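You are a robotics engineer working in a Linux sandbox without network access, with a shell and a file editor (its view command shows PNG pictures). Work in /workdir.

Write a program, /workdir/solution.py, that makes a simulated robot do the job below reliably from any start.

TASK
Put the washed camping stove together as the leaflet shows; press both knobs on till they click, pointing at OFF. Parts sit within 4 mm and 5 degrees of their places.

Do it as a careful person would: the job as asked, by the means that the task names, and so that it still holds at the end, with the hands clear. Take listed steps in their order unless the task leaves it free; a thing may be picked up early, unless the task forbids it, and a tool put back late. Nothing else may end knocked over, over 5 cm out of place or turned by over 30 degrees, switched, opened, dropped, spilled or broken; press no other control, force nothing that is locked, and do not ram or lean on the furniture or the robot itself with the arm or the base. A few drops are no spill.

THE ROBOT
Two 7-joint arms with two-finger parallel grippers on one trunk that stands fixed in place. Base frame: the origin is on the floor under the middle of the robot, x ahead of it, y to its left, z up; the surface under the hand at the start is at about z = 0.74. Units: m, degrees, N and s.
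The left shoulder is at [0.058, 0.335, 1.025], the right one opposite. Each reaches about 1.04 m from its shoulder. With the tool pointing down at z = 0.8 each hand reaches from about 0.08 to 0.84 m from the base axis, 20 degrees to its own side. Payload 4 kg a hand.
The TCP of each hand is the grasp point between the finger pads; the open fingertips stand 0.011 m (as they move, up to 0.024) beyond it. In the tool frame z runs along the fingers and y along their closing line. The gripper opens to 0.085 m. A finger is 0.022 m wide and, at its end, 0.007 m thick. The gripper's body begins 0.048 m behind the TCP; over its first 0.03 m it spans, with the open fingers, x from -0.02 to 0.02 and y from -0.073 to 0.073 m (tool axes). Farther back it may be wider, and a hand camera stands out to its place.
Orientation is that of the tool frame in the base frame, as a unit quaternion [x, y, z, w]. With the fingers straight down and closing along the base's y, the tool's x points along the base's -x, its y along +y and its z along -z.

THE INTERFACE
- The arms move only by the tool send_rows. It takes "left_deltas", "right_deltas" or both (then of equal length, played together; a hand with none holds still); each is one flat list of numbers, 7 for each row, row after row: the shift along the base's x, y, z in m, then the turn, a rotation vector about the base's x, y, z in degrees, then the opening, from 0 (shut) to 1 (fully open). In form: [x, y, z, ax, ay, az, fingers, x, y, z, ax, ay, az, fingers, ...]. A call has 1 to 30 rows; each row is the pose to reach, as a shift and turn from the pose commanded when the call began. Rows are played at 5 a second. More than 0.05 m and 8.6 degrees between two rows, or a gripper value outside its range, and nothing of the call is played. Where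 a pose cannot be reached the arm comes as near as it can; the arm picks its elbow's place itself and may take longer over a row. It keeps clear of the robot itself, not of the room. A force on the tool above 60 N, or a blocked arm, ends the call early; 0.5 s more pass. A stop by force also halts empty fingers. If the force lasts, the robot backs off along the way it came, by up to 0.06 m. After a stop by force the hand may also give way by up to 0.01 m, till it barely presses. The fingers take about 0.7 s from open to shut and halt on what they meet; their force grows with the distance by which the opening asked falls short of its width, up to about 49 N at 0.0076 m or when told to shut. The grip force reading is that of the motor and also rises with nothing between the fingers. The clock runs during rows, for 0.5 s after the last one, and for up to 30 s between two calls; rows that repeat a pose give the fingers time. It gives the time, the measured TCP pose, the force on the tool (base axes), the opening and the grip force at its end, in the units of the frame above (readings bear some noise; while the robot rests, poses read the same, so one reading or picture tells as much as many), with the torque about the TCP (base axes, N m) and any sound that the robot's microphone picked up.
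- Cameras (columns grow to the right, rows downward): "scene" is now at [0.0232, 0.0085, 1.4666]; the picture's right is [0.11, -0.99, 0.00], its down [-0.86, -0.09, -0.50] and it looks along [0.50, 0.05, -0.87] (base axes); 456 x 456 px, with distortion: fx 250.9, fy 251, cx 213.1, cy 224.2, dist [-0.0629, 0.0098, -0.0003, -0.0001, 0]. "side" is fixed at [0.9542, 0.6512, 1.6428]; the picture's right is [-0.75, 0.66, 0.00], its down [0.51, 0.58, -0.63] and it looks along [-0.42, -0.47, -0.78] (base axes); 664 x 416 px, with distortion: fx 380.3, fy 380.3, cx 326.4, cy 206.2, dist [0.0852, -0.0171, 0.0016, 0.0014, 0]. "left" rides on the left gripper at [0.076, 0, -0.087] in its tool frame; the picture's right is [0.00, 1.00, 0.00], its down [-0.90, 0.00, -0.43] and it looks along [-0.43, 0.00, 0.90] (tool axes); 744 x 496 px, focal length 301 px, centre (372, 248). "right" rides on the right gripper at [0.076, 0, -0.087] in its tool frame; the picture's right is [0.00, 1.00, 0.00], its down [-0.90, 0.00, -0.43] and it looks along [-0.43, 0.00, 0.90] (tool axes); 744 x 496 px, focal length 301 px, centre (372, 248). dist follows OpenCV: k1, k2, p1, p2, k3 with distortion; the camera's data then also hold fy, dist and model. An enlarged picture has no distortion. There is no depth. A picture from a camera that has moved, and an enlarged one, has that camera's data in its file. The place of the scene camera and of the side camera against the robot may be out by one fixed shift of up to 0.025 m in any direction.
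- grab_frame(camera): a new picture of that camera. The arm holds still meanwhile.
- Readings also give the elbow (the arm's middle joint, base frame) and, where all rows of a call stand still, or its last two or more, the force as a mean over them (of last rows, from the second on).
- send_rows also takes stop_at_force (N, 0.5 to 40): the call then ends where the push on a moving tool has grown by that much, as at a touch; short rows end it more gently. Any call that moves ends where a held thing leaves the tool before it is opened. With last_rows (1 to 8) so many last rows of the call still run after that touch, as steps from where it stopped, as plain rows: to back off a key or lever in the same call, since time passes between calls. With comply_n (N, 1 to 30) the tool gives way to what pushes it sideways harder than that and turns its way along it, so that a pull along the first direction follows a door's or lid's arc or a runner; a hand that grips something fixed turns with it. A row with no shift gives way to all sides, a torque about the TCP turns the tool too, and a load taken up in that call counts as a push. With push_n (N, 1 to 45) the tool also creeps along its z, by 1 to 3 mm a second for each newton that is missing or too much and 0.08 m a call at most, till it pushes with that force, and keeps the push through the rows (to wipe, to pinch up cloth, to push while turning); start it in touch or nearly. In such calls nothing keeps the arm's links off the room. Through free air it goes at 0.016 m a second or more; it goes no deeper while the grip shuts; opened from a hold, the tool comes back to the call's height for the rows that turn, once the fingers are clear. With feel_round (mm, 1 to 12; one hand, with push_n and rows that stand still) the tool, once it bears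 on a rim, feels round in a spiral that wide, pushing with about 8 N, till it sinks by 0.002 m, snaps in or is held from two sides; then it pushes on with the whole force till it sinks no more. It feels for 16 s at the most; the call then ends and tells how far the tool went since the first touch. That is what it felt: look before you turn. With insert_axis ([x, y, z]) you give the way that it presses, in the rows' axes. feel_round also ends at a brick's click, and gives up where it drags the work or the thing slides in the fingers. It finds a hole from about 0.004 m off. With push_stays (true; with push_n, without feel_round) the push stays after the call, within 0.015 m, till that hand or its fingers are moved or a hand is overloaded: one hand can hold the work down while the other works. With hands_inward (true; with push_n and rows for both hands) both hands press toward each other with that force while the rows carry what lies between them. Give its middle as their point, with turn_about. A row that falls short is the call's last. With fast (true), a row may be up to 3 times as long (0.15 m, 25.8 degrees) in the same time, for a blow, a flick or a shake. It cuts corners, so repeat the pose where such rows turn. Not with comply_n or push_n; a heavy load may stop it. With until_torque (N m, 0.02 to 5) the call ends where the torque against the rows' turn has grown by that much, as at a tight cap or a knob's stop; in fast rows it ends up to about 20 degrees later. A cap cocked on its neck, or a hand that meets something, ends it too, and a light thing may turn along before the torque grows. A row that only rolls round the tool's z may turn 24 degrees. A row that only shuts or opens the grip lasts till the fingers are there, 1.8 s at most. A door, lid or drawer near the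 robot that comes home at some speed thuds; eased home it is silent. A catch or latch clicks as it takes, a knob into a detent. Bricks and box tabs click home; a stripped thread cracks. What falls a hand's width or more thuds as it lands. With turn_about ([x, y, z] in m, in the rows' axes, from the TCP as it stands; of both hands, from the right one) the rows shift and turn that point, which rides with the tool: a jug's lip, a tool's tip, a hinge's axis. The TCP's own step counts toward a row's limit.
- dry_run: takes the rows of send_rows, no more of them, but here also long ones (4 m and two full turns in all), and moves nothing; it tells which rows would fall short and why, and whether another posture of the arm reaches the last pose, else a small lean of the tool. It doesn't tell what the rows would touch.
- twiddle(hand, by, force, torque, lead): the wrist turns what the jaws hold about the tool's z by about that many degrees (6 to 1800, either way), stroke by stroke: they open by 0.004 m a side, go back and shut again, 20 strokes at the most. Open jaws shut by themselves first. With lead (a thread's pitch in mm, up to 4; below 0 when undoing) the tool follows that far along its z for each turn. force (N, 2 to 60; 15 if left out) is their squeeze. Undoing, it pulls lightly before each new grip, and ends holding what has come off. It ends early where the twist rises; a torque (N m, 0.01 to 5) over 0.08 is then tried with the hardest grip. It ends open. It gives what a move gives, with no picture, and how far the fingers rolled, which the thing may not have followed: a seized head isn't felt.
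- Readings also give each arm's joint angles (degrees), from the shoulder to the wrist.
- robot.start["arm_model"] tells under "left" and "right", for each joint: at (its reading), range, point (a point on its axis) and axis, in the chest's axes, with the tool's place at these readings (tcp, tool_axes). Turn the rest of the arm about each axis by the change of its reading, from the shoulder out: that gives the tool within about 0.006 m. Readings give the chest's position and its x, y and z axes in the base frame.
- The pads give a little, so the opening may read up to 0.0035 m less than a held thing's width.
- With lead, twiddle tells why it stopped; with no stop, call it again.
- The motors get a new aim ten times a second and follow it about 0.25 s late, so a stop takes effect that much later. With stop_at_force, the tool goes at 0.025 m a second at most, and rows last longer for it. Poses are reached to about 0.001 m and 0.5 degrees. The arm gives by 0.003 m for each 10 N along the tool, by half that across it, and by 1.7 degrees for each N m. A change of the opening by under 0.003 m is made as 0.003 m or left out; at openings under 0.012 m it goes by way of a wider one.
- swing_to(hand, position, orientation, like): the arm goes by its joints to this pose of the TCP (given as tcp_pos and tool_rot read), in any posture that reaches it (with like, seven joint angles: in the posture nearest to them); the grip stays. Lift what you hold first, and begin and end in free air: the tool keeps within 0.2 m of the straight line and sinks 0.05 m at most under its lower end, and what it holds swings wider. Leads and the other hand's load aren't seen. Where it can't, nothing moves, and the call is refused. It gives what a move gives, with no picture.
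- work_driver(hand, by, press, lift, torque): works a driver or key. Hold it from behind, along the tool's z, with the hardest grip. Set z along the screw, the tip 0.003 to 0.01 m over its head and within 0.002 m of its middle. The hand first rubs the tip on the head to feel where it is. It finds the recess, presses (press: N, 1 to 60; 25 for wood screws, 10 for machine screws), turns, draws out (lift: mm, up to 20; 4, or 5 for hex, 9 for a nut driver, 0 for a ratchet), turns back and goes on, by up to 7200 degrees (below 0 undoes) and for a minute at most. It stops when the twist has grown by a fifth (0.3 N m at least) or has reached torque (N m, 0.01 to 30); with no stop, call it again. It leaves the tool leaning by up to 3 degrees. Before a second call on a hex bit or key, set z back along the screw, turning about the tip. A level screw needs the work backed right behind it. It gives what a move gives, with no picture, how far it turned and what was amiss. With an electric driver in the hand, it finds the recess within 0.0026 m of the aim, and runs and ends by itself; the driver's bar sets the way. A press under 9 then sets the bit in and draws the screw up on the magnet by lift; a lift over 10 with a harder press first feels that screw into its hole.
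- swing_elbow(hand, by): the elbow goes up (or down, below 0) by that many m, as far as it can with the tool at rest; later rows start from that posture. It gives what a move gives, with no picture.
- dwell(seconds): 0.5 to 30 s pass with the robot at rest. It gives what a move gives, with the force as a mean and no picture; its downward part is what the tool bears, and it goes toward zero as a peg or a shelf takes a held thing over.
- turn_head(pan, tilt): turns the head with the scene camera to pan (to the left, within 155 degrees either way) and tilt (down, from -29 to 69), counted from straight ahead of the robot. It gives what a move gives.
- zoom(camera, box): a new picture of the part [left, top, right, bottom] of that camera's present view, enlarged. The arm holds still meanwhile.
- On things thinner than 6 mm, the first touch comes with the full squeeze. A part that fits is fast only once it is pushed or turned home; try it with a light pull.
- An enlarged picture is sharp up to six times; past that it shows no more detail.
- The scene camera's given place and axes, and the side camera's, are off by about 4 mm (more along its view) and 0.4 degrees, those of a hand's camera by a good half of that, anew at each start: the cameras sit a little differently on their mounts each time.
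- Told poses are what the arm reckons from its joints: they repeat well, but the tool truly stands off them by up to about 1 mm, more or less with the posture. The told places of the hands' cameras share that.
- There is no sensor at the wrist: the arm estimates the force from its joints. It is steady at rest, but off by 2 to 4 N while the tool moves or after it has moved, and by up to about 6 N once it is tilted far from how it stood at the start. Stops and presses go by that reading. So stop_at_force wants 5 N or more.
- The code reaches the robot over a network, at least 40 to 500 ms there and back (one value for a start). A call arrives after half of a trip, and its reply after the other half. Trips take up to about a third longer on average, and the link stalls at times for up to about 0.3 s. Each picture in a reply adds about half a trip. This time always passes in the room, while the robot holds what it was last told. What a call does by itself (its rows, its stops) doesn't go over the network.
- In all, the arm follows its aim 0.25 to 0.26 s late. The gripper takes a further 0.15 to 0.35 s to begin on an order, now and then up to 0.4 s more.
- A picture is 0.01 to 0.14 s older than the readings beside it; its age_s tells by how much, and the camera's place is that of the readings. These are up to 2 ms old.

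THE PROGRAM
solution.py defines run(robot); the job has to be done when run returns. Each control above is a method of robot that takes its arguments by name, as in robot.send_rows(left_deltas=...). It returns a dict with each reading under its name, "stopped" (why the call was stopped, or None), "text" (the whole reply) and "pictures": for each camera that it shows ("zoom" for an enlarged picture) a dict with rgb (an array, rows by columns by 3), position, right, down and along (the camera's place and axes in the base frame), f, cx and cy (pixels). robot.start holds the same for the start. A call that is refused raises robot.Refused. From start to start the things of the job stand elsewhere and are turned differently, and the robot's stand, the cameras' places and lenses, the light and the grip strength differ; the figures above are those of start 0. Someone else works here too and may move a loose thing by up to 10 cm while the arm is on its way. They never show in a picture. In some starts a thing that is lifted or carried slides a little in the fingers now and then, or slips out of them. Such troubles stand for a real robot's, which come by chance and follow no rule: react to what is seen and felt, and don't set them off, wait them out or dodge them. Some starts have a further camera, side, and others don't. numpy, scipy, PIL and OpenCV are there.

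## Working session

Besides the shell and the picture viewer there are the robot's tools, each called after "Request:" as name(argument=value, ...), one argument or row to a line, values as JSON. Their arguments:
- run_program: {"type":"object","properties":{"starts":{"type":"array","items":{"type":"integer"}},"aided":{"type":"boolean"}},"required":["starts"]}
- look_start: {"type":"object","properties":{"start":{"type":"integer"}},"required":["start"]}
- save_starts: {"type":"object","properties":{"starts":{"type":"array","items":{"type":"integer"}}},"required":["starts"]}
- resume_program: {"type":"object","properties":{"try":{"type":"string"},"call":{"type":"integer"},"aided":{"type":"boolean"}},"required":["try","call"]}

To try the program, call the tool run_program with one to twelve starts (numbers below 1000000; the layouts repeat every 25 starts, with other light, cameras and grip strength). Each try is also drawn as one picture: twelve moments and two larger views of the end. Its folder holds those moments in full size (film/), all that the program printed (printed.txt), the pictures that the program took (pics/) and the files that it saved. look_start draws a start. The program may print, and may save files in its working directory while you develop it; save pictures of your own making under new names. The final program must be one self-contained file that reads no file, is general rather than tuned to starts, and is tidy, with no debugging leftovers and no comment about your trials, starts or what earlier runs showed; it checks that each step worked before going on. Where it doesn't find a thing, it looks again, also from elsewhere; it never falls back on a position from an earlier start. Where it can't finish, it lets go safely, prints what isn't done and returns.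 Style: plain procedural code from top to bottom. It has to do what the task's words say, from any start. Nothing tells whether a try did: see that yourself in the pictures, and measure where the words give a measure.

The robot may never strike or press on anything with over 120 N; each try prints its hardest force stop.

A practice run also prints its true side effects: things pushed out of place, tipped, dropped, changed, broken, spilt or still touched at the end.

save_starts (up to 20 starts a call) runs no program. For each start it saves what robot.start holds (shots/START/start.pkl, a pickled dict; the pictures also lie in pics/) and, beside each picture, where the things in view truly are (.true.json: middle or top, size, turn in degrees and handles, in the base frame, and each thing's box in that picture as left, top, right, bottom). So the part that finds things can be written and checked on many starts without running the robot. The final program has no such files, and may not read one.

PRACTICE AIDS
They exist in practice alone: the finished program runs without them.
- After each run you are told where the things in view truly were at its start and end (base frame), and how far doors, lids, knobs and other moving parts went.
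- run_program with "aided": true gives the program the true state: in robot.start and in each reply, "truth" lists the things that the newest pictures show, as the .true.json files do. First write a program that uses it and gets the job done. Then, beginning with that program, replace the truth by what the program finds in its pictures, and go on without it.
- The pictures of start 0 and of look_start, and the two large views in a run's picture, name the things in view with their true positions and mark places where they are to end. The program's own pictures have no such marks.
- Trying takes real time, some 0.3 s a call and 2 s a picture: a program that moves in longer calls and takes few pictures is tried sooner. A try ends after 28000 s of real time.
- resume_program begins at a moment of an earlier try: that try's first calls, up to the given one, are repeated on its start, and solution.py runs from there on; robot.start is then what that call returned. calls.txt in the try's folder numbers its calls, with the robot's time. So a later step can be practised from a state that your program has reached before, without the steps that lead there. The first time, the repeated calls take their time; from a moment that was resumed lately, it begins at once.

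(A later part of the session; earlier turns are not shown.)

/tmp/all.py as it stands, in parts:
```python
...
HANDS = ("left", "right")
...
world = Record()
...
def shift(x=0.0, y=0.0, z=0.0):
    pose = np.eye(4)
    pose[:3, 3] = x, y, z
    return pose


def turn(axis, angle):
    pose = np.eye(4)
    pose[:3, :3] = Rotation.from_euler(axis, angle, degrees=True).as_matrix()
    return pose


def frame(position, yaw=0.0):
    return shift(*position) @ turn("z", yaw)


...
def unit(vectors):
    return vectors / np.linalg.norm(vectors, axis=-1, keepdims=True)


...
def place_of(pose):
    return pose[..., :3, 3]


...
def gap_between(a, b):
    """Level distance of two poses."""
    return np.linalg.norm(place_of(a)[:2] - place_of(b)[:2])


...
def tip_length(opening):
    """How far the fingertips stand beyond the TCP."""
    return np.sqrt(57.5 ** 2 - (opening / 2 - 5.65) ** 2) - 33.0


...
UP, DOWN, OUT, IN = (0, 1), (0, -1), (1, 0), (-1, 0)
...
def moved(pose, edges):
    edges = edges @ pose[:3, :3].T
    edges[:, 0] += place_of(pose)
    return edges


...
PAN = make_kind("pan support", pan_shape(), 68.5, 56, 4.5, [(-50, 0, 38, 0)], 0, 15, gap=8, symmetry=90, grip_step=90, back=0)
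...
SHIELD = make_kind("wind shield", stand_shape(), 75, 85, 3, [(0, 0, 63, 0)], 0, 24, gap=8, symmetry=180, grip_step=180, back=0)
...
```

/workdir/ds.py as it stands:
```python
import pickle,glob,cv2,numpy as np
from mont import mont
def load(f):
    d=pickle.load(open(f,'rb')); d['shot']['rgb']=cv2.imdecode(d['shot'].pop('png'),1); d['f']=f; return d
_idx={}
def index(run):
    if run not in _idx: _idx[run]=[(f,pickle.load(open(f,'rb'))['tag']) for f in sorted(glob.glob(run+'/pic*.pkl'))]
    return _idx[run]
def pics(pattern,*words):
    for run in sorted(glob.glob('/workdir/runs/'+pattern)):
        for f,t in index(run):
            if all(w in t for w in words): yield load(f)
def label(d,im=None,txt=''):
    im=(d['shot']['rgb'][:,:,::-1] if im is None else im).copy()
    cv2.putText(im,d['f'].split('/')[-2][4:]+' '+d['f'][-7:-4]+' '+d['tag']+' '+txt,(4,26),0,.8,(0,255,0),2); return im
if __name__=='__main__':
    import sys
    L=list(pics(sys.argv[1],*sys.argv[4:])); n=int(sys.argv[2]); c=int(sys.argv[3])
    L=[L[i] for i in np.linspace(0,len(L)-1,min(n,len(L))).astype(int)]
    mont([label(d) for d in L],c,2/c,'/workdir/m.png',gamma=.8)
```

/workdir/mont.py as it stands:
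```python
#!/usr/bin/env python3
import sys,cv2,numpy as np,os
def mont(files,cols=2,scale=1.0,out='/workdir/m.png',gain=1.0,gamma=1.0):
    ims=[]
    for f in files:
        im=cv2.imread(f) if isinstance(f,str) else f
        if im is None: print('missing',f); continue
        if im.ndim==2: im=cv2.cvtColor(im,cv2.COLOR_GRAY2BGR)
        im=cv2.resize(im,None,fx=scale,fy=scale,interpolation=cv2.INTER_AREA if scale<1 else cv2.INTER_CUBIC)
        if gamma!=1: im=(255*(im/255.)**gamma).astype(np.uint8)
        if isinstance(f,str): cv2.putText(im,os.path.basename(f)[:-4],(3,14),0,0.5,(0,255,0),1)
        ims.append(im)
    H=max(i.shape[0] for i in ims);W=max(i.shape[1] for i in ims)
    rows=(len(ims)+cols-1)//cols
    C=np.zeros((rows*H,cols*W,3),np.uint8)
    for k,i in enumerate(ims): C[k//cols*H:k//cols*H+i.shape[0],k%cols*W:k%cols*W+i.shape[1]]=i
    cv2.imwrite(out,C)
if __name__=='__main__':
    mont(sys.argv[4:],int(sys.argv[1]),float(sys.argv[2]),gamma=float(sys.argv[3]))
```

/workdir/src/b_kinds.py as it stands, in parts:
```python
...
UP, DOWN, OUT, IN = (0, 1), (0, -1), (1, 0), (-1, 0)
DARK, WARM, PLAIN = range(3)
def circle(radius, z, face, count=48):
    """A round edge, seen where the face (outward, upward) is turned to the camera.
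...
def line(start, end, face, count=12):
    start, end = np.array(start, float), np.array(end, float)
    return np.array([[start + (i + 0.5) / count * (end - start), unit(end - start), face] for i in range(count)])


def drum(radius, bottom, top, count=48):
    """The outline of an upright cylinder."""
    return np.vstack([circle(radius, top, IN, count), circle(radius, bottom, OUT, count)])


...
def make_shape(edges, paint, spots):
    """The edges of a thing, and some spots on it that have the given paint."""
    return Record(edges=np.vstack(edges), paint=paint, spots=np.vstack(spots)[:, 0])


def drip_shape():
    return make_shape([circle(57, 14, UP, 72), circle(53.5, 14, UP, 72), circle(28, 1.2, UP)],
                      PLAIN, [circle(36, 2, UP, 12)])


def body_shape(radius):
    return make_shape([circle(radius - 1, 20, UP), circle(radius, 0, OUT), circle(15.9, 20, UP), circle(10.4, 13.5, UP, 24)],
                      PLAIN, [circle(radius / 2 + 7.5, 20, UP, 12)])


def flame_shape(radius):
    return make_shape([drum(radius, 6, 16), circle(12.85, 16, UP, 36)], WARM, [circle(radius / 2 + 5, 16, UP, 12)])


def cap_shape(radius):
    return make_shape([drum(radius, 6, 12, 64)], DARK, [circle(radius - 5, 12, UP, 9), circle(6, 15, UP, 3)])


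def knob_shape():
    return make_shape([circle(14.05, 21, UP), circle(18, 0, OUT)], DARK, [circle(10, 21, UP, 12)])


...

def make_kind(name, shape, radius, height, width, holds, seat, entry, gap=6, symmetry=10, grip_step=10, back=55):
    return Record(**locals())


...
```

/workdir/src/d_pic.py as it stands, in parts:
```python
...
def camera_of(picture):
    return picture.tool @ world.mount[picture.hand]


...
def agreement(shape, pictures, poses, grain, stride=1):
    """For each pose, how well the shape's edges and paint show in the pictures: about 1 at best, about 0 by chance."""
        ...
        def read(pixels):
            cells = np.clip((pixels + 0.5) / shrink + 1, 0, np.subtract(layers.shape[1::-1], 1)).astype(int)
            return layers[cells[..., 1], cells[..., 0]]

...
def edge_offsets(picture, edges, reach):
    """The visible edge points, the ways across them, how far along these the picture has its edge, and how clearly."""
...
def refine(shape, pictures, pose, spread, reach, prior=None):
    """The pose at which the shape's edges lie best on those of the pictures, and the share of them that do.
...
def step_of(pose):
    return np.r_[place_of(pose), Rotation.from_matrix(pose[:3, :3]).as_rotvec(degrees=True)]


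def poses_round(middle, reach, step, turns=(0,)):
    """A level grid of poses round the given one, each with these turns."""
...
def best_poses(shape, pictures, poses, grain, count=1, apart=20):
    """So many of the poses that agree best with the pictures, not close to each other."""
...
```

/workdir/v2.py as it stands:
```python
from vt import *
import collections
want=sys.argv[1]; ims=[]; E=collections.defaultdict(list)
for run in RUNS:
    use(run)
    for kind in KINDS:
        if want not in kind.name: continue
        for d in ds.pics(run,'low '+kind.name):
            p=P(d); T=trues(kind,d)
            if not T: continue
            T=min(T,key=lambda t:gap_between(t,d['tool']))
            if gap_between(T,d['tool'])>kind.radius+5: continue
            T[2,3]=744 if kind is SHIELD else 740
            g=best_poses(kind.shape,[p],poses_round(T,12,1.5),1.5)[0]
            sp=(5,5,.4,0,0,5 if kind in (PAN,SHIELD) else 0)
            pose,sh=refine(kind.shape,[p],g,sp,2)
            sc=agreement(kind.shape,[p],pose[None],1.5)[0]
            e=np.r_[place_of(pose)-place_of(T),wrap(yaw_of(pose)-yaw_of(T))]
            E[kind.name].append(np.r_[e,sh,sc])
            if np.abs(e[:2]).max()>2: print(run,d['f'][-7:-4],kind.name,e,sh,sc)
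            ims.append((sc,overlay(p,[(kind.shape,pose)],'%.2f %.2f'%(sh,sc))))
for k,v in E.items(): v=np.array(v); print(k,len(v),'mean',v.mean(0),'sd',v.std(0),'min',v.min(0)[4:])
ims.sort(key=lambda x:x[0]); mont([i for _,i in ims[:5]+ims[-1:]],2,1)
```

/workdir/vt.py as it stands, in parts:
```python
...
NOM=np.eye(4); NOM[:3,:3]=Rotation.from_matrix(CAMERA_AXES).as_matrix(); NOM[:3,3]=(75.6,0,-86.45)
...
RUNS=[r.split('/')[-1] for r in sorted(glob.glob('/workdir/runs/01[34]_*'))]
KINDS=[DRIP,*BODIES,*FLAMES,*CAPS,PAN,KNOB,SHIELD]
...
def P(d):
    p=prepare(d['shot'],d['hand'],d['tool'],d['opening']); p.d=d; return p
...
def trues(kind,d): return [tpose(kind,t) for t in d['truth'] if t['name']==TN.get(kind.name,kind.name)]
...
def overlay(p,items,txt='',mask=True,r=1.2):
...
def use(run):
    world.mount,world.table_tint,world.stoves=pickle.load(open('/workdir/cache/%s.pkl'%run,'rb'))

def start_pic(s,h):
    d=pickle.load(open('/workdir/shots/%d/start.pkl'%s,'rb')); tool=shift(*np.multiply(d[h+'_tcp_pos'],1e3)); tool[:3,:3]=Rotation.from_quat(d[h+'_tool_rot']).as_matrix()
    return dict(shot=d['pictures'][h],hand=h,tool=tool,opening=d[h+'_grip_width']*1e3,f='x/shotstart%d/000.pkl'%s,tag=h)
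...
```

View /workdir/m.png

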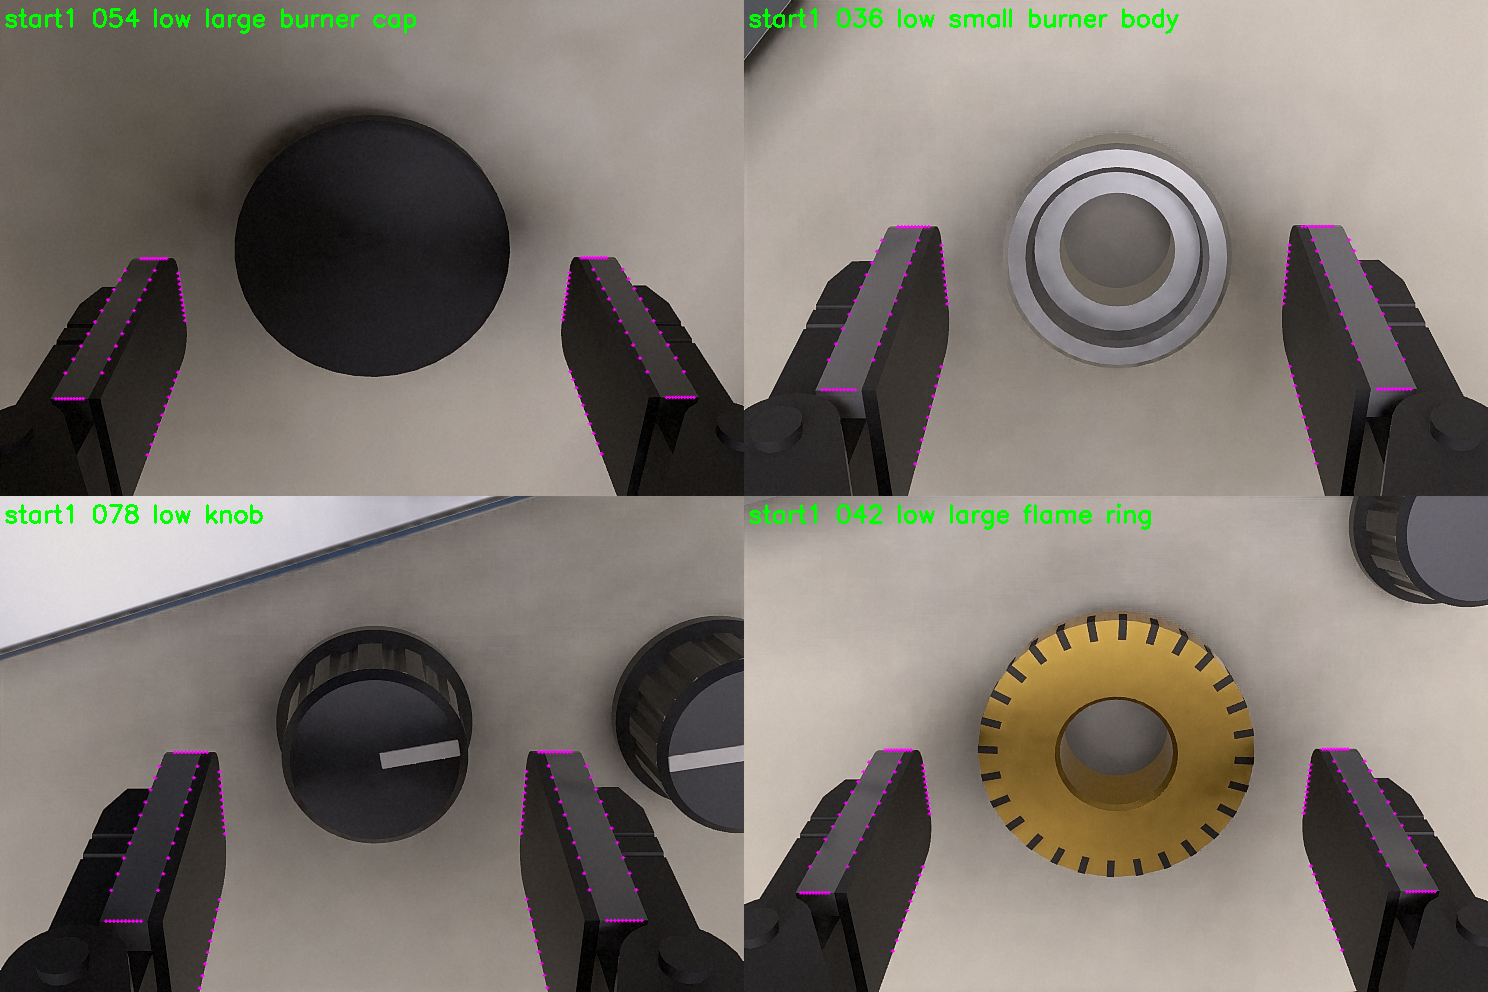

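```bash
cd /workdir; python3 - <<'E'
s=open('src/b_kinds.py').read()
s=s.replace('''def make_kind(''','''def finger_shape(opening):
    """The two pads as the hand's camera sees them, in the tool frame."""
    ends = [((-11, 0, -28), (-11, 0, -7)), ((-6, 0, 0), (6, 0, 0)), ((9.56, 1, -1.44), (9.56, 6, -1.44)),
            ((11, 6.5, -34), (11, 6.5, -6)), ((11, 1.43, -34), (11, 1.43, -6)), ((11, 2, -37.5), (11, 6, -37.5)),
            ((0, 0, -25), (0, 0, -4))]
    ends = np.add(ends, (0, opening / 2, tip_length(opening)))
    pads = [[line(*pair * (1, side, 1), (1, 0, 0), 10) for pair in ends] for side in (1, -1)]
    return make_shape(pads[0][:-1] + pads[1][:-1], DARK, [pad[-1] for pad in pads])


def make_kind(''')
open('src/b_kinds.py','w').write(s)
s=open('src/d_pic.py').read()
s+='''def calibrate(picture, opening):
    """Find from the finger pads how the camera truly sits on the hand; tells whether they were seen."""
    shape, mount = finger_shape(opening), world.mount[picture.hand]
    picture = Record(**{**vars(picture), "free": np.ones_like(picture.free), "layers": {}})
    steps = np.mgrid[-6:6.1:0.75, -7.5:7.6:0.75, -14:14.1:2].reshape(3, -1).T @ mount[:3, :3].T
    pose = best_poses(shape, [picture], picture.tool @ np.array([shift(*step) for step in steps]), 0.75)[0]
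    pose, share = refine(shape, [picture], pose, (5, 5, 5, 0.2, 0.2, 0.2), 1.0)
    if share > 0.75:
        world.mount[picture.hand] = np.linalg.inv(pose) @ picture.tool @ mount
    return share > 0.75


'''
open('src/d_pic.py','w').write(s)
E
cat > v3.py <<'E'
from vt import *
M=[]
for s in range(40):
    for h in HANDS:
        world.mount[h]=NOM; d=start_pic(s,h); ok=calibrate(P(d),d['opening']); m=step_of(np.linalg.inv(NOM)@world.mount[h]); M.append(m)
        if not ok or s in (1,2,3,10,12,19): print(s,h,ok,m)
print(np.mean(M,0),np.std(M,0))
for run in RUNS:
    _,tint,S=pickle.load(open('cache/%s.pkl'%run,'rb'))
    for h in HANDS:
        world.mount[h]=NOM
        d=[d for d in ds.pics(run,'low') if d['hand']==h and d['opening']>40][0]
        assert calibrate(P(d),d['opening'])
    pickle.dump((world.mount,tint,S),open('cache/%s.pkl'%run,'wb'))
E
python3 v3.py; python3 v2.py ''
```

```text
1 left True [-0.36  0.74 -2.77  0.04  0.02  0.12]
1 right True [-2.02 -0.21 -1.32  0.1   0.01 -0.01]
2 left True [-3.42  1.9  -1.57  0.04  0.01  0.06]
2 right True [-1.72  1.39 -0.95  0.02 -0.   -0.05]
3 left True [-1.14 -0.02  0.77  0.07 -0.   -0.02]
3 right True [-1.13  0.21 -3.46  0.03  0.04  0.09]
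10 left True [-1.84  1.18  3.87  0.08 -0.01 -0.01]
10 right True [-0.06 -1.45 -1.3   0.02 -0.04 -0.05]
12 left True [-3.4  -0.16 -1.46  0.05  0.04  0.02]
12 right True [-1.82  2.56 -2.53  0.01 -0.04 -0.11]
19 left True [-3.94  2.38  8.4   0.02 -0.06 -0.21]
19 right True [-0.69 -0.68  8.73 -0.02  0.02  0.05]
[-0.52  0.24 -0.44  0.04  0.01  0.02] [1.48 1.43 2.99 0.03 0.03 0.09]
013_start1 019 drip ring [-4.61  0.04 -0.    0.  ] 0.5 0.6930523872218854
014_start12 013 drip ring [-1.67  3.01 -0.08  0.  ] 0.45222929936305734 0.670131983671283
014_start17 013 drip ring [-12. -12.   0.   0.] 0.0 0.0
014_start17 019 drip ring [-12. -12.   0.   0.] 0.0 0.0
014_start17 022 drip ring [-12. -12.   0.   0.] 0.0 0.0
014_start17 030 large burner body [-12. -12.   0.   0.] 0.0 0.0
014_start17 033 large burner body [-12. -12.   0.   0.] 0.0 0.0
014_start17 039 small burner body [-12. -12.   0.   0.] 0.0 0.0
014_start17 045 large flame ring [-12. -12.   0.   0.] 0.0 0.0
014_start17 051 small flame ring [-12. -12.   0.   0.] 0.0 0.0
014_start17 057 large burner cap [-12. -12.   0.   0.] 0.0 0.0
014_start17 063 small burner cap [-12. -12.   0.   0.] 0.0 0.0
014_start17 069 pan support [-12. -12.   0.   0.] 0.0 0.0
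014_start17 075 pan support [-12. -12.   0.   0.] 0.0 0.0
014_start17 081 knob [-12. -12.   0.   0.] 0.0 0.0
014_start17 087 knob [-12. -12.   0.   0.] 0.0 0.0
014_start17 093 wind shield [-12. -12.   0.   0.] 0.0 0.0
014_start17 099 wind shield [-12. -12.   0.   0.] 0.0 0.0
014_start18 013 drip ring [-12. -12.   0.   0.] 0.0 0.0
014_start18 019 drip ring [-12. -12.   0.   0.] 0.0 0.0
014_start18 025 large burner body [-12. -12.   0.   0.] 0.0 0.0
014_start18 031 small burner body [-12. -12.   0.   0.] 0.0 0.0
014_start18 037 large flame ring [-12. -12.   0.   0.] 0.0 0.0
014_start18 043 small flame ring [-12. -12.   0.   0.] 0.0 0.0
014_start18 049 large burner cap [-12. -12.   0.   0.] 0.0 0.0
014_start18 055 small burner cap [-12. -12.   0.   0.] 0.0 0.0
014_start18 061 pan support [-12. -12.   0.   0.] 0.0 0.0
014_start18 067 pan support [-12. -12.   0.   0.] 0.0 0.0
014_start18 073 knob [-12. -12.   0.   0.] 0.0 0.0
014_start18 079 knob [-12. -12.   0.   0.] 0.0 0.0
014_start18 085 wind shield [-12. -12.   0.   0.] 0.0 0.0
014_start18 091 wind shield [-12. -12.   0.   0.] 0.0 0.0
014_start19 013 drip ring [-12. -12.   0.   0.] 0.0 0.0
014_start19 019 drip ring [-12. -12.   0.   0.] 0.0 0.0
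014_start19 025 large burner body [-12. -12.   0.   0.] 0.0 0.0
014_start19 031 small burner body [-12. -12.   0.   0.] 0.0 0.0
014_start19 037 large flame ring [-12. -12.   0.   0.] 0.0 0.0
014_start19 043 small flame ring [-12. -12.   0.   0.] 0.0 0.0
014_start19 046 small flame ring [-12. -12.   0.   0.] 0.0 0.0
014_start19 052 large burner cap [-12. -12.   0.   0.] 0.0 0.0
014_start19 058 small burner cap [-12. -12.   0.   0.] 0.0 0.0
014_start19 064 pan support [-12. -12.   0.   0.] 0.0 0.0
014_start19 070 pan support [-12. -12.   0.   0.] 0.0 0.0
014_start19 076 knob [-12. -12.   0.   0.] 0.0 0.0
014_start19 082 knob [-12. -12.   0.   0.] 0.0 0.0
014_start19 088 wind shield [-12. -12.   0.   0.] 0.0 0.0
014_start19 094 wind shield [-12. -12.   0.   0.] 0.0 0.0
014_start3 013 drip ring [-12. -12.   0.   0.] 0.0 0.0
014_start3 019 drip ring [-12. -12.   0.   0.] 0.0 0.0
014_start3 025 large burner body [-12. -12.   0.   0.] 0.0 0.0
014_start3 031 small burner body [-12. -12.   0.   0.] 0.0 0.0
014_start3 037 large flame ring [-12. -12.   0.   0.] 0.0 0.0
014_start3 043 small flame ring [-12. -12.   0.   0.] 0.0 0.0
014_start3 049 large burner cap [-12. -12.   0.   0.] 0.0 0.0
014_start3 055 small burner cap [-12. -12.   0.   0.] 0.0 0.0
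014_start3 061 pan support [-12. -12.   0.   0.] 0.0 0.0
014_start3 067 pan support [-12. -12.   0.   0.] 0.0 0.0
014_start3 073 knob [-12. -12.   0.   0.] 0.0 0.0
014_start3 079 knob [-12. -12.   0.   0.] 0.0 0.0
014_start3 085 wind shield [-12. -12.   0.   0.] 0.0 0.0
014_start3 091 wind shield [-12. -12.   0.   0.] 0.0 0.0
014_start5 013 drip ring [-12. -12.   0.   0.] 0.0 0.0
014_start5 019 drip ring [-12. -12.   0.   0.] 0.0 0.0
014_start5 025 large burner body [-12. -12.   0.   0.] 0.0 0.0
014_start5 031 small burner body [-12. -12.   0.   0.] 0.0 0.0
014_start5 037 large flame ring [-12. -12.   0.   0.] 0.0 0.0
014_start5 043 small flame ring [-12. -12.   0.   0.] 0.0 0.0
014_start5 049 large burner cap [-12. -12.   0.   0.] 0.0 0.0
014_start5 055 small burner cap [-12. -12.   0.   0.] 0.0 0.0
014_start5 061 pan support [-12. -12.   0.   0.] 0.0 0.0
014_start5 067 pan support [-12. -12.   0.   0.] 0.0 0.0
014_start5 073 knob [-12. -12.   0.   0.] 0.0 0.0
014_start5 079 knob [-12. -12.   0.   0.] 0.0 0.0
014_start5 085 wind shield [-12. -12.   0.   0.] 0.0 0.0
014_start5 091 wind shield [-12. -12.   0.   0.] 0.0 0.0
014_start8 013 drip ring [-12. -12.   0.   0.] 0.0 0.0
014_start8 019 drip ring [-12. -12.   0.   0.] 0.0 0.0
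014_start8 022 drip ring [-12. -12.   0.   0.] 0.0 0.0
014_start8 028 large burner body [-12. -12.   0.   0.] 0.0 0.0
014_start8 034 small burner body [-12. -12.   0.   0.] 0.0 0.0
014_start8 038 large flame ring [-12. -12.   0.   0.] 0.0 0.0
014_start8 044 small flame ring [-12. -12.   0.   0.] 0.0 0.0
014_start8 050 large burner cap [-12. -12.   0.   0.] 0.0 0.0
014_start8 053 large burner cap [-12. -12.   0.   0.] 0.0 0.0
014_start8 059 small burner cap [-12. -12.   0.   0.] 0.0 0.0
014_start8 065 pan support [-12. -12.   0.   0.] 0.0 0.0
014_start8 071 pan support [-12. -12.   0.   0.] 0.0 0.0
014_start8 077 knob [-12. -12.   0.   0.] 0.0 0.0
014_start8 083 knob [-12. -12.   0.   0.] 0.0 0.0
014_start8 089 wind shield [-12. -12.   0.   0.] 0.0 0.0
014_start8 092 wind shield [-12. -12.   0.   0.] 0.0 0.0
014_start8 098 wind shield [-12. -12.   0.   0.] 0.0 0.0
drip ring 26 mean [-6.93 -6.43 -0.03  0.    0.41  0.37] sd [5.54 6.06 0.15 0.   0.46 0.4 ] min [0. 0.]
large burner body 13 mean [-6.57 -6.45 -0.08  0.    0.45  0.33] sd [5.87 6.   0.17 0.   0.49 0.36] min [0. 0.]
small burner body 11 mean [-6.64 -6.56 -0.06  0.    0.45  0.37] sd [5.88 5.96 0.09 0.   0.5  0.41] min [0. 0.]
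large flame ring 12 mean [-6.16 -5.94 -0.01  0.    0.49  0.39] sd [5.85 6.06 0.2  0.   0.49 0.39] min [0. 0.]
small flame ring 12 mean [-7.18 -7.1  -0.02  0.    0.41  0.33] sd [5.7  5.8  0.06 0.   0.49 0.39] min [0. 0.]
large burner cap 12 mean [-7.21 -7.07  0.05  0.    0.41  0.4 ] sd [5.67 5.84 0.22 0.   0.49 0.47] min [0. 0.]
small burner cap 11 mean [-6.78 -6.49  0.01  0.    0.45  0.44] sd [5.72 6.05 0.16 0.   0.5  0.48] min [0. 0.]
pan support 23 mean [-6.34 -6.41  0.05 -0.03  0.35  0.4 ] sd [5.92 5.85 0.27 0.18 0.37 0.42] min [0. 0.]
knob 22 mean [-6.51 -6.55  0.01  0.    0.44  0.38] sd [6.03 5.98 0.04 0.   0.49 0.42] min [0. 0.]
wind shield 23 mean [-6.81 -6.77 -0.06  0.01  0.41  0.35] sd [5.92 5.97 0.09 0.14 0.47 0.4 ] min [0. 0.]Traceback (most recent call last):
  File "/workdir/v3.py", line 12, in <module>
    d=[d for d in ds.pics(run,'low') if d['hand']==h and d['opening']>40][0]
      ~~~~~~~~~~~~~~~~~~~~~~~~~~~~~~~~~~~~~~~~~~~~~~~~~~~~~~~~~~~~~~~~~~~^^^
IndexError: list index out of range
```

```bash
cd /workdir; cat > v3.py <<'E'
from vt import *
for run in RUNS:
    _,tint,S=pickle.load(open('cache/%s.pkl'%run,'rb'))
    for h in HANDS:
        world.mount[h]=NOM
        d=start_pic(int(run.split('start')[1]),h)
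        assert calibrate(P(d),85.3)
    pickle.dump((world.mount,tint,S),open('cache/%s.pkl'%run,'wb'))
E
ls cache; python3 v3.py; python3 v2.py '' | tail -14
```

```text
013_start1.pkl
013_start2.pkl
014_start10.pkl
014_start12.pkl
014_start14.pkl
014_start15.pkl
014_start17.pkl
014_start18.pkl
014_start19.pkl
014_start3.pkl
014_start5.pkl
014_start8.pkl
013_start1 019 drip ring [ 2.23 -5.8   0.    0.  ] 0.703125 0.7258653738543885
014_start12 013 drip ring [-1.21  4.36  0.09  0.  ] 0.47435897435897434 0.6884412375597895
drip ring 26 mean [-0.58 -0.4  -0.26  0.    0.94  0.84] sd [0.74 1.47 0.22 0.   0.11 0.09] min [0.47 0.69]
large burner body 13 mean [-0.22  0.02 -0.34  0.    0.98  0.74] sd [0.34 0.22 0.23 0.   0.02 0.12] min [0.94 0.54]
small burner body 11 mean [-0.29 -0.03 -0.29  0.    0.99  0.8 ] sd [0.49 0.34 0.18 0.   0.02 0.08] min [0.95 0.65]
large flame ring 12 mean [-0.29 -0.02 -0.23  0.    0.98  0.81] sd [0.41 0.48 0.29 0.   0.02 0.04] min [0.94 0.75]
small flame ring 12 mean [-0.27 -0.16 -0.17  0.    0.99  0.81] sd [0.4  0.39 0.12 0.   0.01 0.03] min [0.96 0.77]
large burner cap 12 mean [-0.54 -0.27 -0.15  0.    0.99  0.96] sd [0.37 0.44 0.31 0.   0.01 0.01] min [0.97 0.94]
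small burner cap 11 mean [-0.41  0.17 -0.12  0.    1.    0.97] sd [0.48 0.44 0.24 0.   0.   0.  ] min [0.98 0.96]
pan support 23 mean [-0.22 -0.21  0.02 -0.05  0.73  0.84] sd [0.54 0.67 0.34 0.29 0.09 0.02] min [0.61 0.8 ]
knob 22 mean [-0.26  0.04 -0.01  0.    0.95  0.83] sd [0.56 0.45 0.07 0.   0.08 0.05] min [0.67 0.74]
wind shield 23 mean [-0.09 -0.07 -0.09 -0.05  0.9   0.8 ] sd [0.64 0.53 0.09 0.24 0.1  0.03] min [0.76 0.72]
```

```bash
cd /workdir; python3 - <<'E'
s=open('src/d_pic.py').read()
s=s.replace('''def calibrate(''','''def locate(shape, pictures, poses, grain, spread, prior=None):
    """The best fit that starts from one of the poses, with its share of matching edges and its agreement."""
    fits = []
    for pose in best_poses(shape, pictures, poses, grain, 5, 1.6 * grain):
        pose, share = refine(shape, pictures, pose, spread, 1.4 * grain, prior)
        fits.append(Record(pose=pose, share=share, score=agreement(shape, pictures, pose[None], grain)[0]))
    return max(fits, key=lambda fit: fit.share + fit.score)


def calibrate(''')
open('src/d_pic.py','w').write(s)
E
cat > v4.py <<'E'
from vt import *
import collections
def split(shape):
    e=shape.edges; key=np.c_[np.hypot(e[:,0,0],e[:,0,1]),e[:,0,2],(e[:,2,:2]*unit(e[:,0,:2])).sum(1)].round(2)
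    ks=[k for k in dict.fromkeys(map(tuple,key)) if (key==k).all(1).sum()>20]
    return [(k,e[(key==k).all(1)]) for k in ks]
def accumulate(A,name,p,shape,pose,reach=.8):
    for k,e in split(shape):
        m=moved(pose,e)
        if not (((place_of(camera_of(p))-m[:,0])*m[:,2]).sum(1)>0).any(): continue
        pts,ac,o,t,_=edge_offsets(p,m,reach)
        out=unit((pts-place_of(pose))*(1,1,0))
        A[name,k].append(np.c_[(out*ac).sum(1),ac[:,2],o,t])
def report(A):
    for (name,k),v in A.items():
        v=np.vstack(v); n=len(v); v=v[v[:,3]>.5]
        x=least_squares(lambda x:np.r_[v[:,:2]@x-v[:,2],x[1]*.3],[0,0],loss='cauchy',f_scale=.15)
        print(name,np.array(k),'->',np.array(k[:2])+x.x,'clear %.2f'%(len(v)/n),'mad %.2f'%np.median(np.abs(x.fun)))
if __name__=='__main__':
  A=collections.defaultdict(list)
  for run in RUNS:
    use(run)
    for kind in KINDS[:-1]:
        for d in ds.pics(run,'low '+kind.name):
            p=P(d); T=trues(kind,d)
            if not T: continue
            T=min(T,key=lambda t:gap_between(t,d['tool']))
            if gap_between(T,d['tool'])>kind.radius+5: continue
            T[2,3]=740
            f=locate(kind.shape,[p],poses_round(T,8,1),1,(5,5,.05,0,0,5 if kind in (PAN,SHIELD) else 0))
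            if gap_between(f.pose,T)>1.8: print(d['f'],f)
            accumulate(A,kind.name,p,kind.shape,f.pose)
  report(A)
E
time python3 v4.py
```

```text
drip ring [57. 14.  0.] -> [56.8  14.26] clear 0.99 mad 0.11
drip ring [53.5 14.   0. ] -> [53.5  13.78] clear 0.97 mad 0.10
drip ring [28.   1.2  0. ] -> [27.87  1.01] clear 1.00 mad 0.11
large burner body [27. 20.  0.] -> [26.95 20.06] clear 1.00 mad 0.08
large burner body [28.  0.  1.] -> [27.89  0.71] clear 0.80 mad 0.11
large burner body [15.9 20.   0. ] -> [15.85 19.83] clear 0.99 mad 0.05
large burner body [10.4 13.5  0. ] -> [10.34 13.39] clear 1.00 mad 0.06
small burner body [19. 20.  0.] -> [18.95 19.94] clear 1.00 mad 0.03
small burner body [20.  0.  1.] -> [19.93  0.94] clear 0.85 mad 0.11
small burner body [15.9 20.   0. ] -> [15.85 19.95] clear 1.00 mad 0.03
small burner body [10.4 13.5  0. ] -> [10.35 13.49] clear 1.00 mad 0.03
large flame ring [29. 16. -1.] -> [28.85 15.95] clear 1.00 mad 0.10
large flame ring [29.  6.  1.] -> [28.71  5.6 ] clear 0.97 mad 0.12
large flame ring [12.85 16.    0.  ] -> [12.84 15.99] clear 1.00 mad 0.04
small flame ring [21. 16. -1.] -> [20.88 16.05] clear 1.00 mad 0.07
small flame ring [21.  6.  1.] -> [20.81  5.61] clear 1.00 mad 0.08
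small flame ring [12.85 16.    0.  ] -> [12.85 16.  ] clear 1.00 mad 0.02
large burner cap [30. 12. -1.] -> [29.9  12.06] clear 1.00 mad 0.08
large burner cap [30.  6.  1.] -> [29.88  5.64] clear 0.98 mad 0.08
small burner cap [22. 12. -1.] -> [21.9  12.17] clear 1.00 mad 0.06
small burner cap [22.  6.  1.] -> [21.89  5.52] clear 1.00 mad 0.04
pan support [68.5  5.5 -1. ] -> [68.49  5.46] clear 0.94 mad 0.10
pan support [60.2  0.  -1. ] -> [61.34 -1.01] clear 0.90 mad 0.12
knob [14.05 21.    0.  ] -> [14.09 21.09] clear 0.98 mad 0.10
knob [18.  0.  1.] -> [17.8  -0.58] clear 1.00 mad 0.05
real	0m10.122s
user	0m9.828s
sys	0m0.305s
```

```bash
cd /workdir; python3 - <<'E'
s=open('src/b_kinds.py').read()
s=s.replace("[circle(57, 14, UP, 72), circle(53.5, 14, UP, 72), circle(28, 1.2, UP)]","[circle(56.8, 14.2, UP, 72), circle(53.5, 13.8, UP, 72), circle(27.9, 1, UP)]")
s=s.replace("[circle(radius - 1, 20, UP), circle(radius, 0, OUT), circle(15.9, 20, UP), circle(10.4, 13.5, UP, 24)]","[circle(radius - 1.05, 20, UP), circle(radius - 0.1, 0.8, OUT), circle(15.85, 20, UP), circle(10.35, 13.5, UP, 24)]")
s=s.replace("drum(radius, 6, 16)","drum(radius - 0.15, 5.7, 16)").replace("drum(radius, 6, 12, 64)","drum(radius - 0.1, 5.6, 12.1, 64)")
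s=s.replace("circle(18, 0, OUT)]","circle(18, 0, OUT)]")
open('src/b_kinds.py','w').write(s)
E
cat > /tmp/a.py <<'E'
import sys; sys.path.insert(0,'/workdir')
from vt import *
ims=[]
for run,w in (('014_start5','low pan'),('014_start10','hover pan'),('014_start5','target pan'),('014_start10','after pan'),('014_start5','target wind'),('014_start10','hover wind')):
    use(run); d=next(ds.pics(run,w)); p=P(d); kind=PAN if 'pan' in w else SHIELD
    T=min(trues(kind,d),key=lambda t:gap_between(t,d['tool']))
    if kind is PAN:
        f=locate(kind.shape,[p],poses_round(T,3,1),1,(5,5,1,1,1,5)); ims.append(overlay(p,[(kind.shape,f.pose)],'%.2f'%f.share))
    else: ims.append(overlay(p,[]))
mont(ims,2,1)
E
python3 /tmp/a.py
```

```text
(no output)
```

View /workdir/m.png

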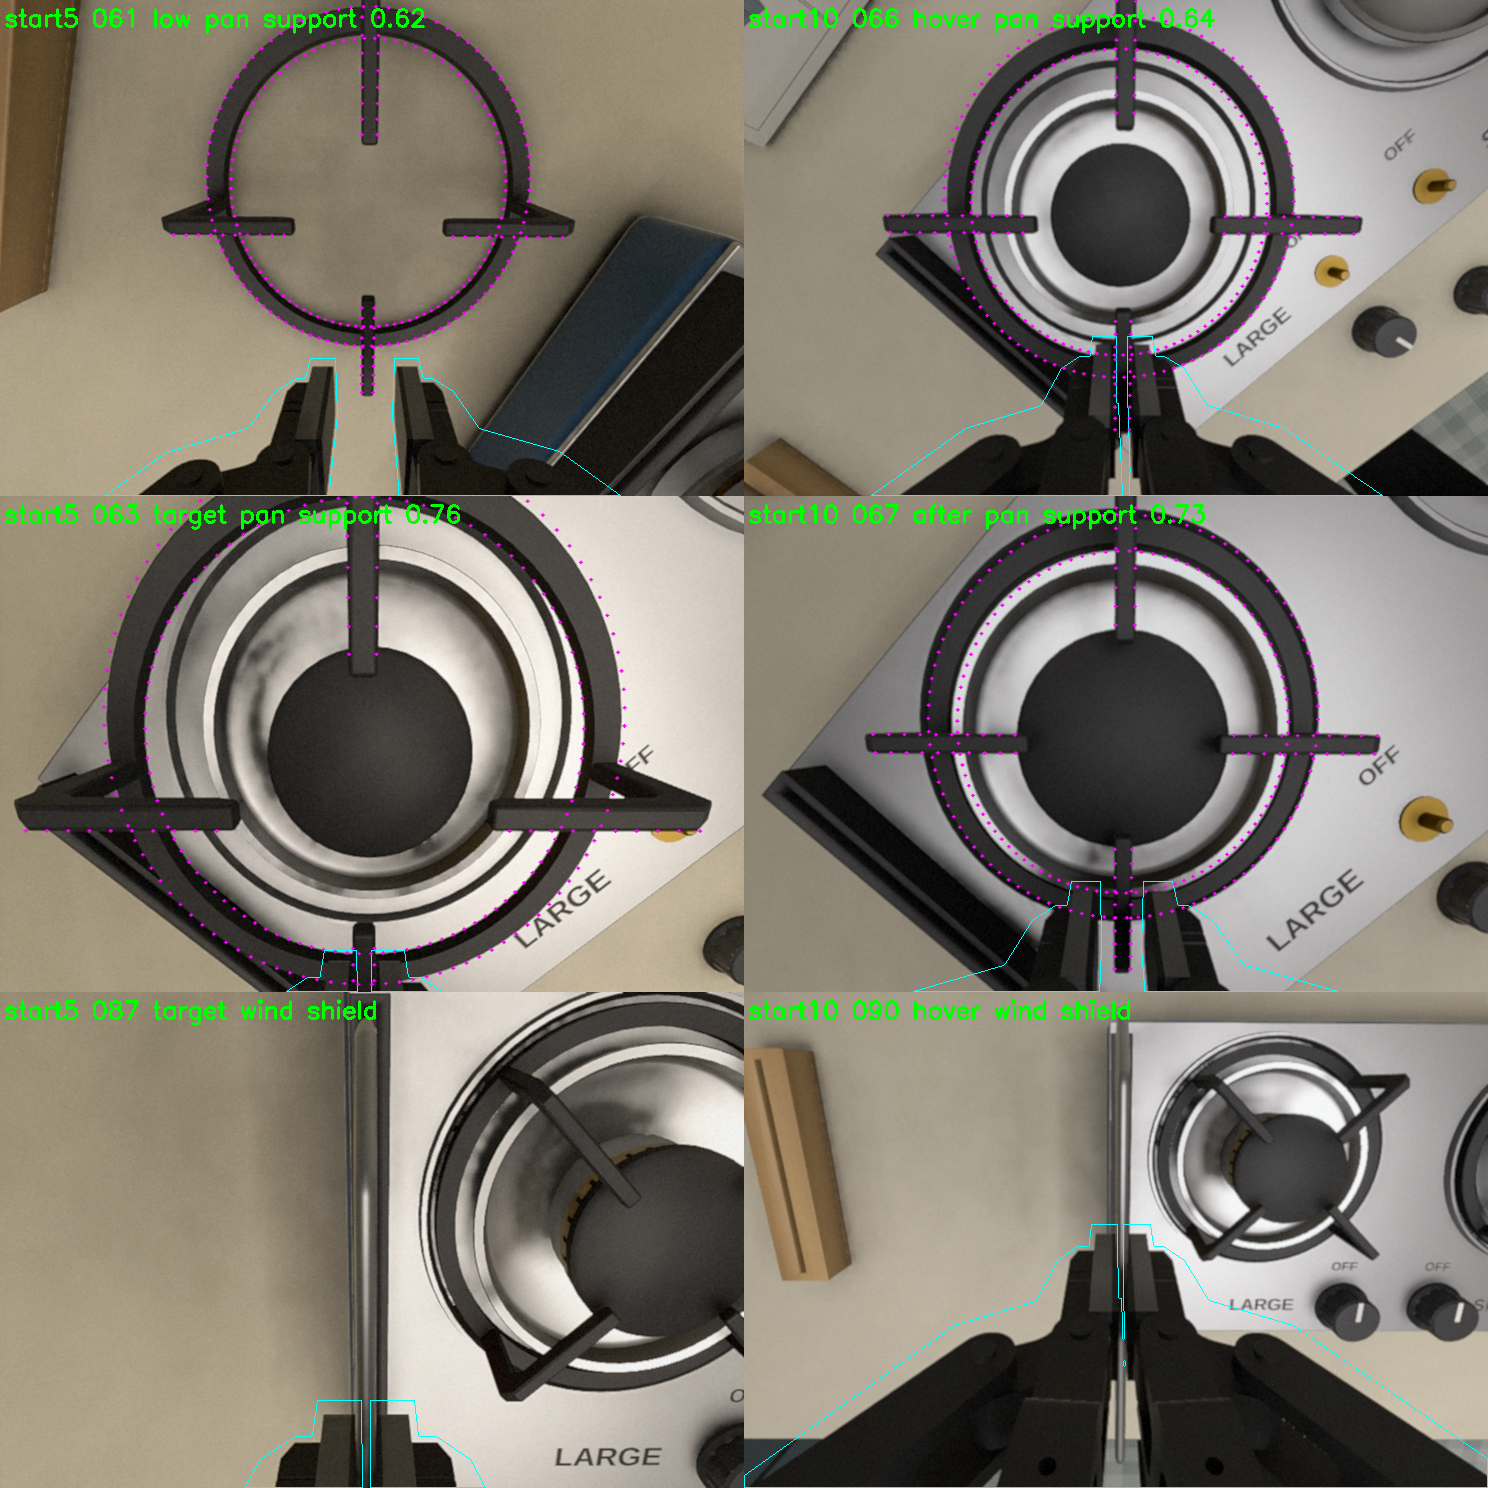

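```bash
cd /workdir; cat > tune.py <<'E'
from vt import *
def tune(fn,q,cases,names=None,rounds=5,reach=1.5,sig=2.):
    """cases: [pictures,pose,spread]"""
    q=np.array(q,float); q0=q.copy(); n=len(q); priors=[c[1] for c in cases]
    for it in range(rounds):
        sh=fn(q); D=np.stack([(fn(q+1e-3*e).edges[:,0]-sh.edges[:,0])/1e-3 for e in np.eye(n)],-1)
        H=np.eye(n)/sig**2; g=-(q-q0)/sig**2; shares=[]; r=reach*(1-.6*it/rounds)
        for c,pr in zip(cases,priors):
            c[1],share=refine(sh,c[0],c[1],c[2],r*1.3,pr); shares.append(share); pose=c[1]; sp=np.array(c[2],float)
            A=np.zeros((6+n,6+n)); A[:6,:6]=np.eye(6); b=np.zeros(6+n); b[:6]=-step_of(np.linalg.inv(pr)@pose)/np.maximum(sp,1e-3)
            for p in c[0]:
                e=moved(pose,sh.edges); pts,ac,o,t,size=edge_offsets(p,e,r)
                if not len(pts): continue
                idx=np.linalg.norm(pts[:,None]-e[None,:,0],axis=2).argmin(1)
                R=np.c_[sp*np.c_[ac@pose[:3,:3],np.radians(np.cross(pts-place_of(pose),ac)@pose[:3,:3])],np.einsum('ni,nik->nk',ac@pose[:3,:3],D[idx])]
                w=t/(1+(o/max(r/2,.7*size))**2)**2/(.16+size**2); A+=R.T@(w[:,None]*R); b+=R.T@(w*o)
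            K=A[6:,:6]@np.linalg.inv(A[:6,:6]); H+=A[6:,6:]-K@A[:6,6:]; g+=b[6:]-K@b[:6]
        q=q+np.linalg.solve(H,g); print('share %.2f min %.2f'%(np.mean(shares),np.min(shares)),q)
    print('sd',np.sqrt(np.diag(np.linalg.inv(H))))
    return q
def show(fn,q,cases,idx,cols=2,scale=1,k=0):
    ims=[]
    for i in idx:
        p=cases[i][0][min(k,len(cases[i][0])-1)]; ims.append(overlay(p,[(fn(q),cases[i][1])]))
    mont(ims,cols,scale)
def bake(p):
    """freeze this run's mount into the picture"""
    key=len(world.mount_all); world.mount_all[key]=world.mount[p.hand]; world.tint_all[key]=world.table_tint[p.hand]; p.hand=key; return p
world.mount_all={}; world.tint_all={}
def freeze(): world.mount=world.mount_all; world.table_tint=world.tint_all
E
cat > v5.py <<'E'
from tune import *
def pan(q):
    ro,ri,h,top,low,w,r0,z0=q
    arm=np.vstack([line((27,y*s,z),(57,y*s,z),(0,n*s,0),8) for s in (1,-1) for y,z,n in ((w,top,-1),(w,low,1))]+[line((r0,-1.5,top),(r0,1.5,top),(1,0,0),2),line((r0,-1.5,low),(r0,1.5,low),(-1,0,0),2)])
    return make_shape([drum(ro,z0,h,96),circle(ri,h,OUT,96),circle(ri,z0,IN,96)]+[moved(turn('z',a),arm) for a in range(0,360,90)],DARK,[circle(64,3,UP,12)])
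cases=[]
for run in RUNS:
    use(run)
    for w in ('low pan','lifted pan'):
      for d in list(ds.pics(run,w))[:2]:
        T=trues(PAN,d); T=min(T,key=lambda t:gap_between(t,d['tool']))
        if gap_between(T,d['tool'])>75: continue
        if 'low' in w: T[2,3]=740
        cases.append([[bake(P(d))],T,(2,2,.3,0,0,2) if 'low' in w else (2,2,2,2,2,2)])
freeze()
q=tune(pan,[68.5,61,5.5,55.5,50,2.4,24.5,0],cases)
show(pan,q,cases,[0,3,10,15])
E
python3 v5.py
```

```text
share 0.96 min 0.83 [68.22 61.11  6.12 54.63 49.05  2.41 24.55 -0.13]
share 0.97 min 0.94 [68.15 61.1   6.26 54.44 48.8   2.42 24.57 -0.09]
share 0.97 min 0.94 [68.11 61.07  6.38 54.48 48.81  2.42 24.57  0.01]
share 0.96 min 0.85 [68.06 61.03  6.48 54.58 48.88  2.42 24.56  0.12]
share 0.96 min 0.78 [68.03 61.    6.56 54.67 48.95  2.42 24.55  0.2 ]
sd [0.29 0.26 0.79 0.62 0.64 0.02 0.12 0.82]
```

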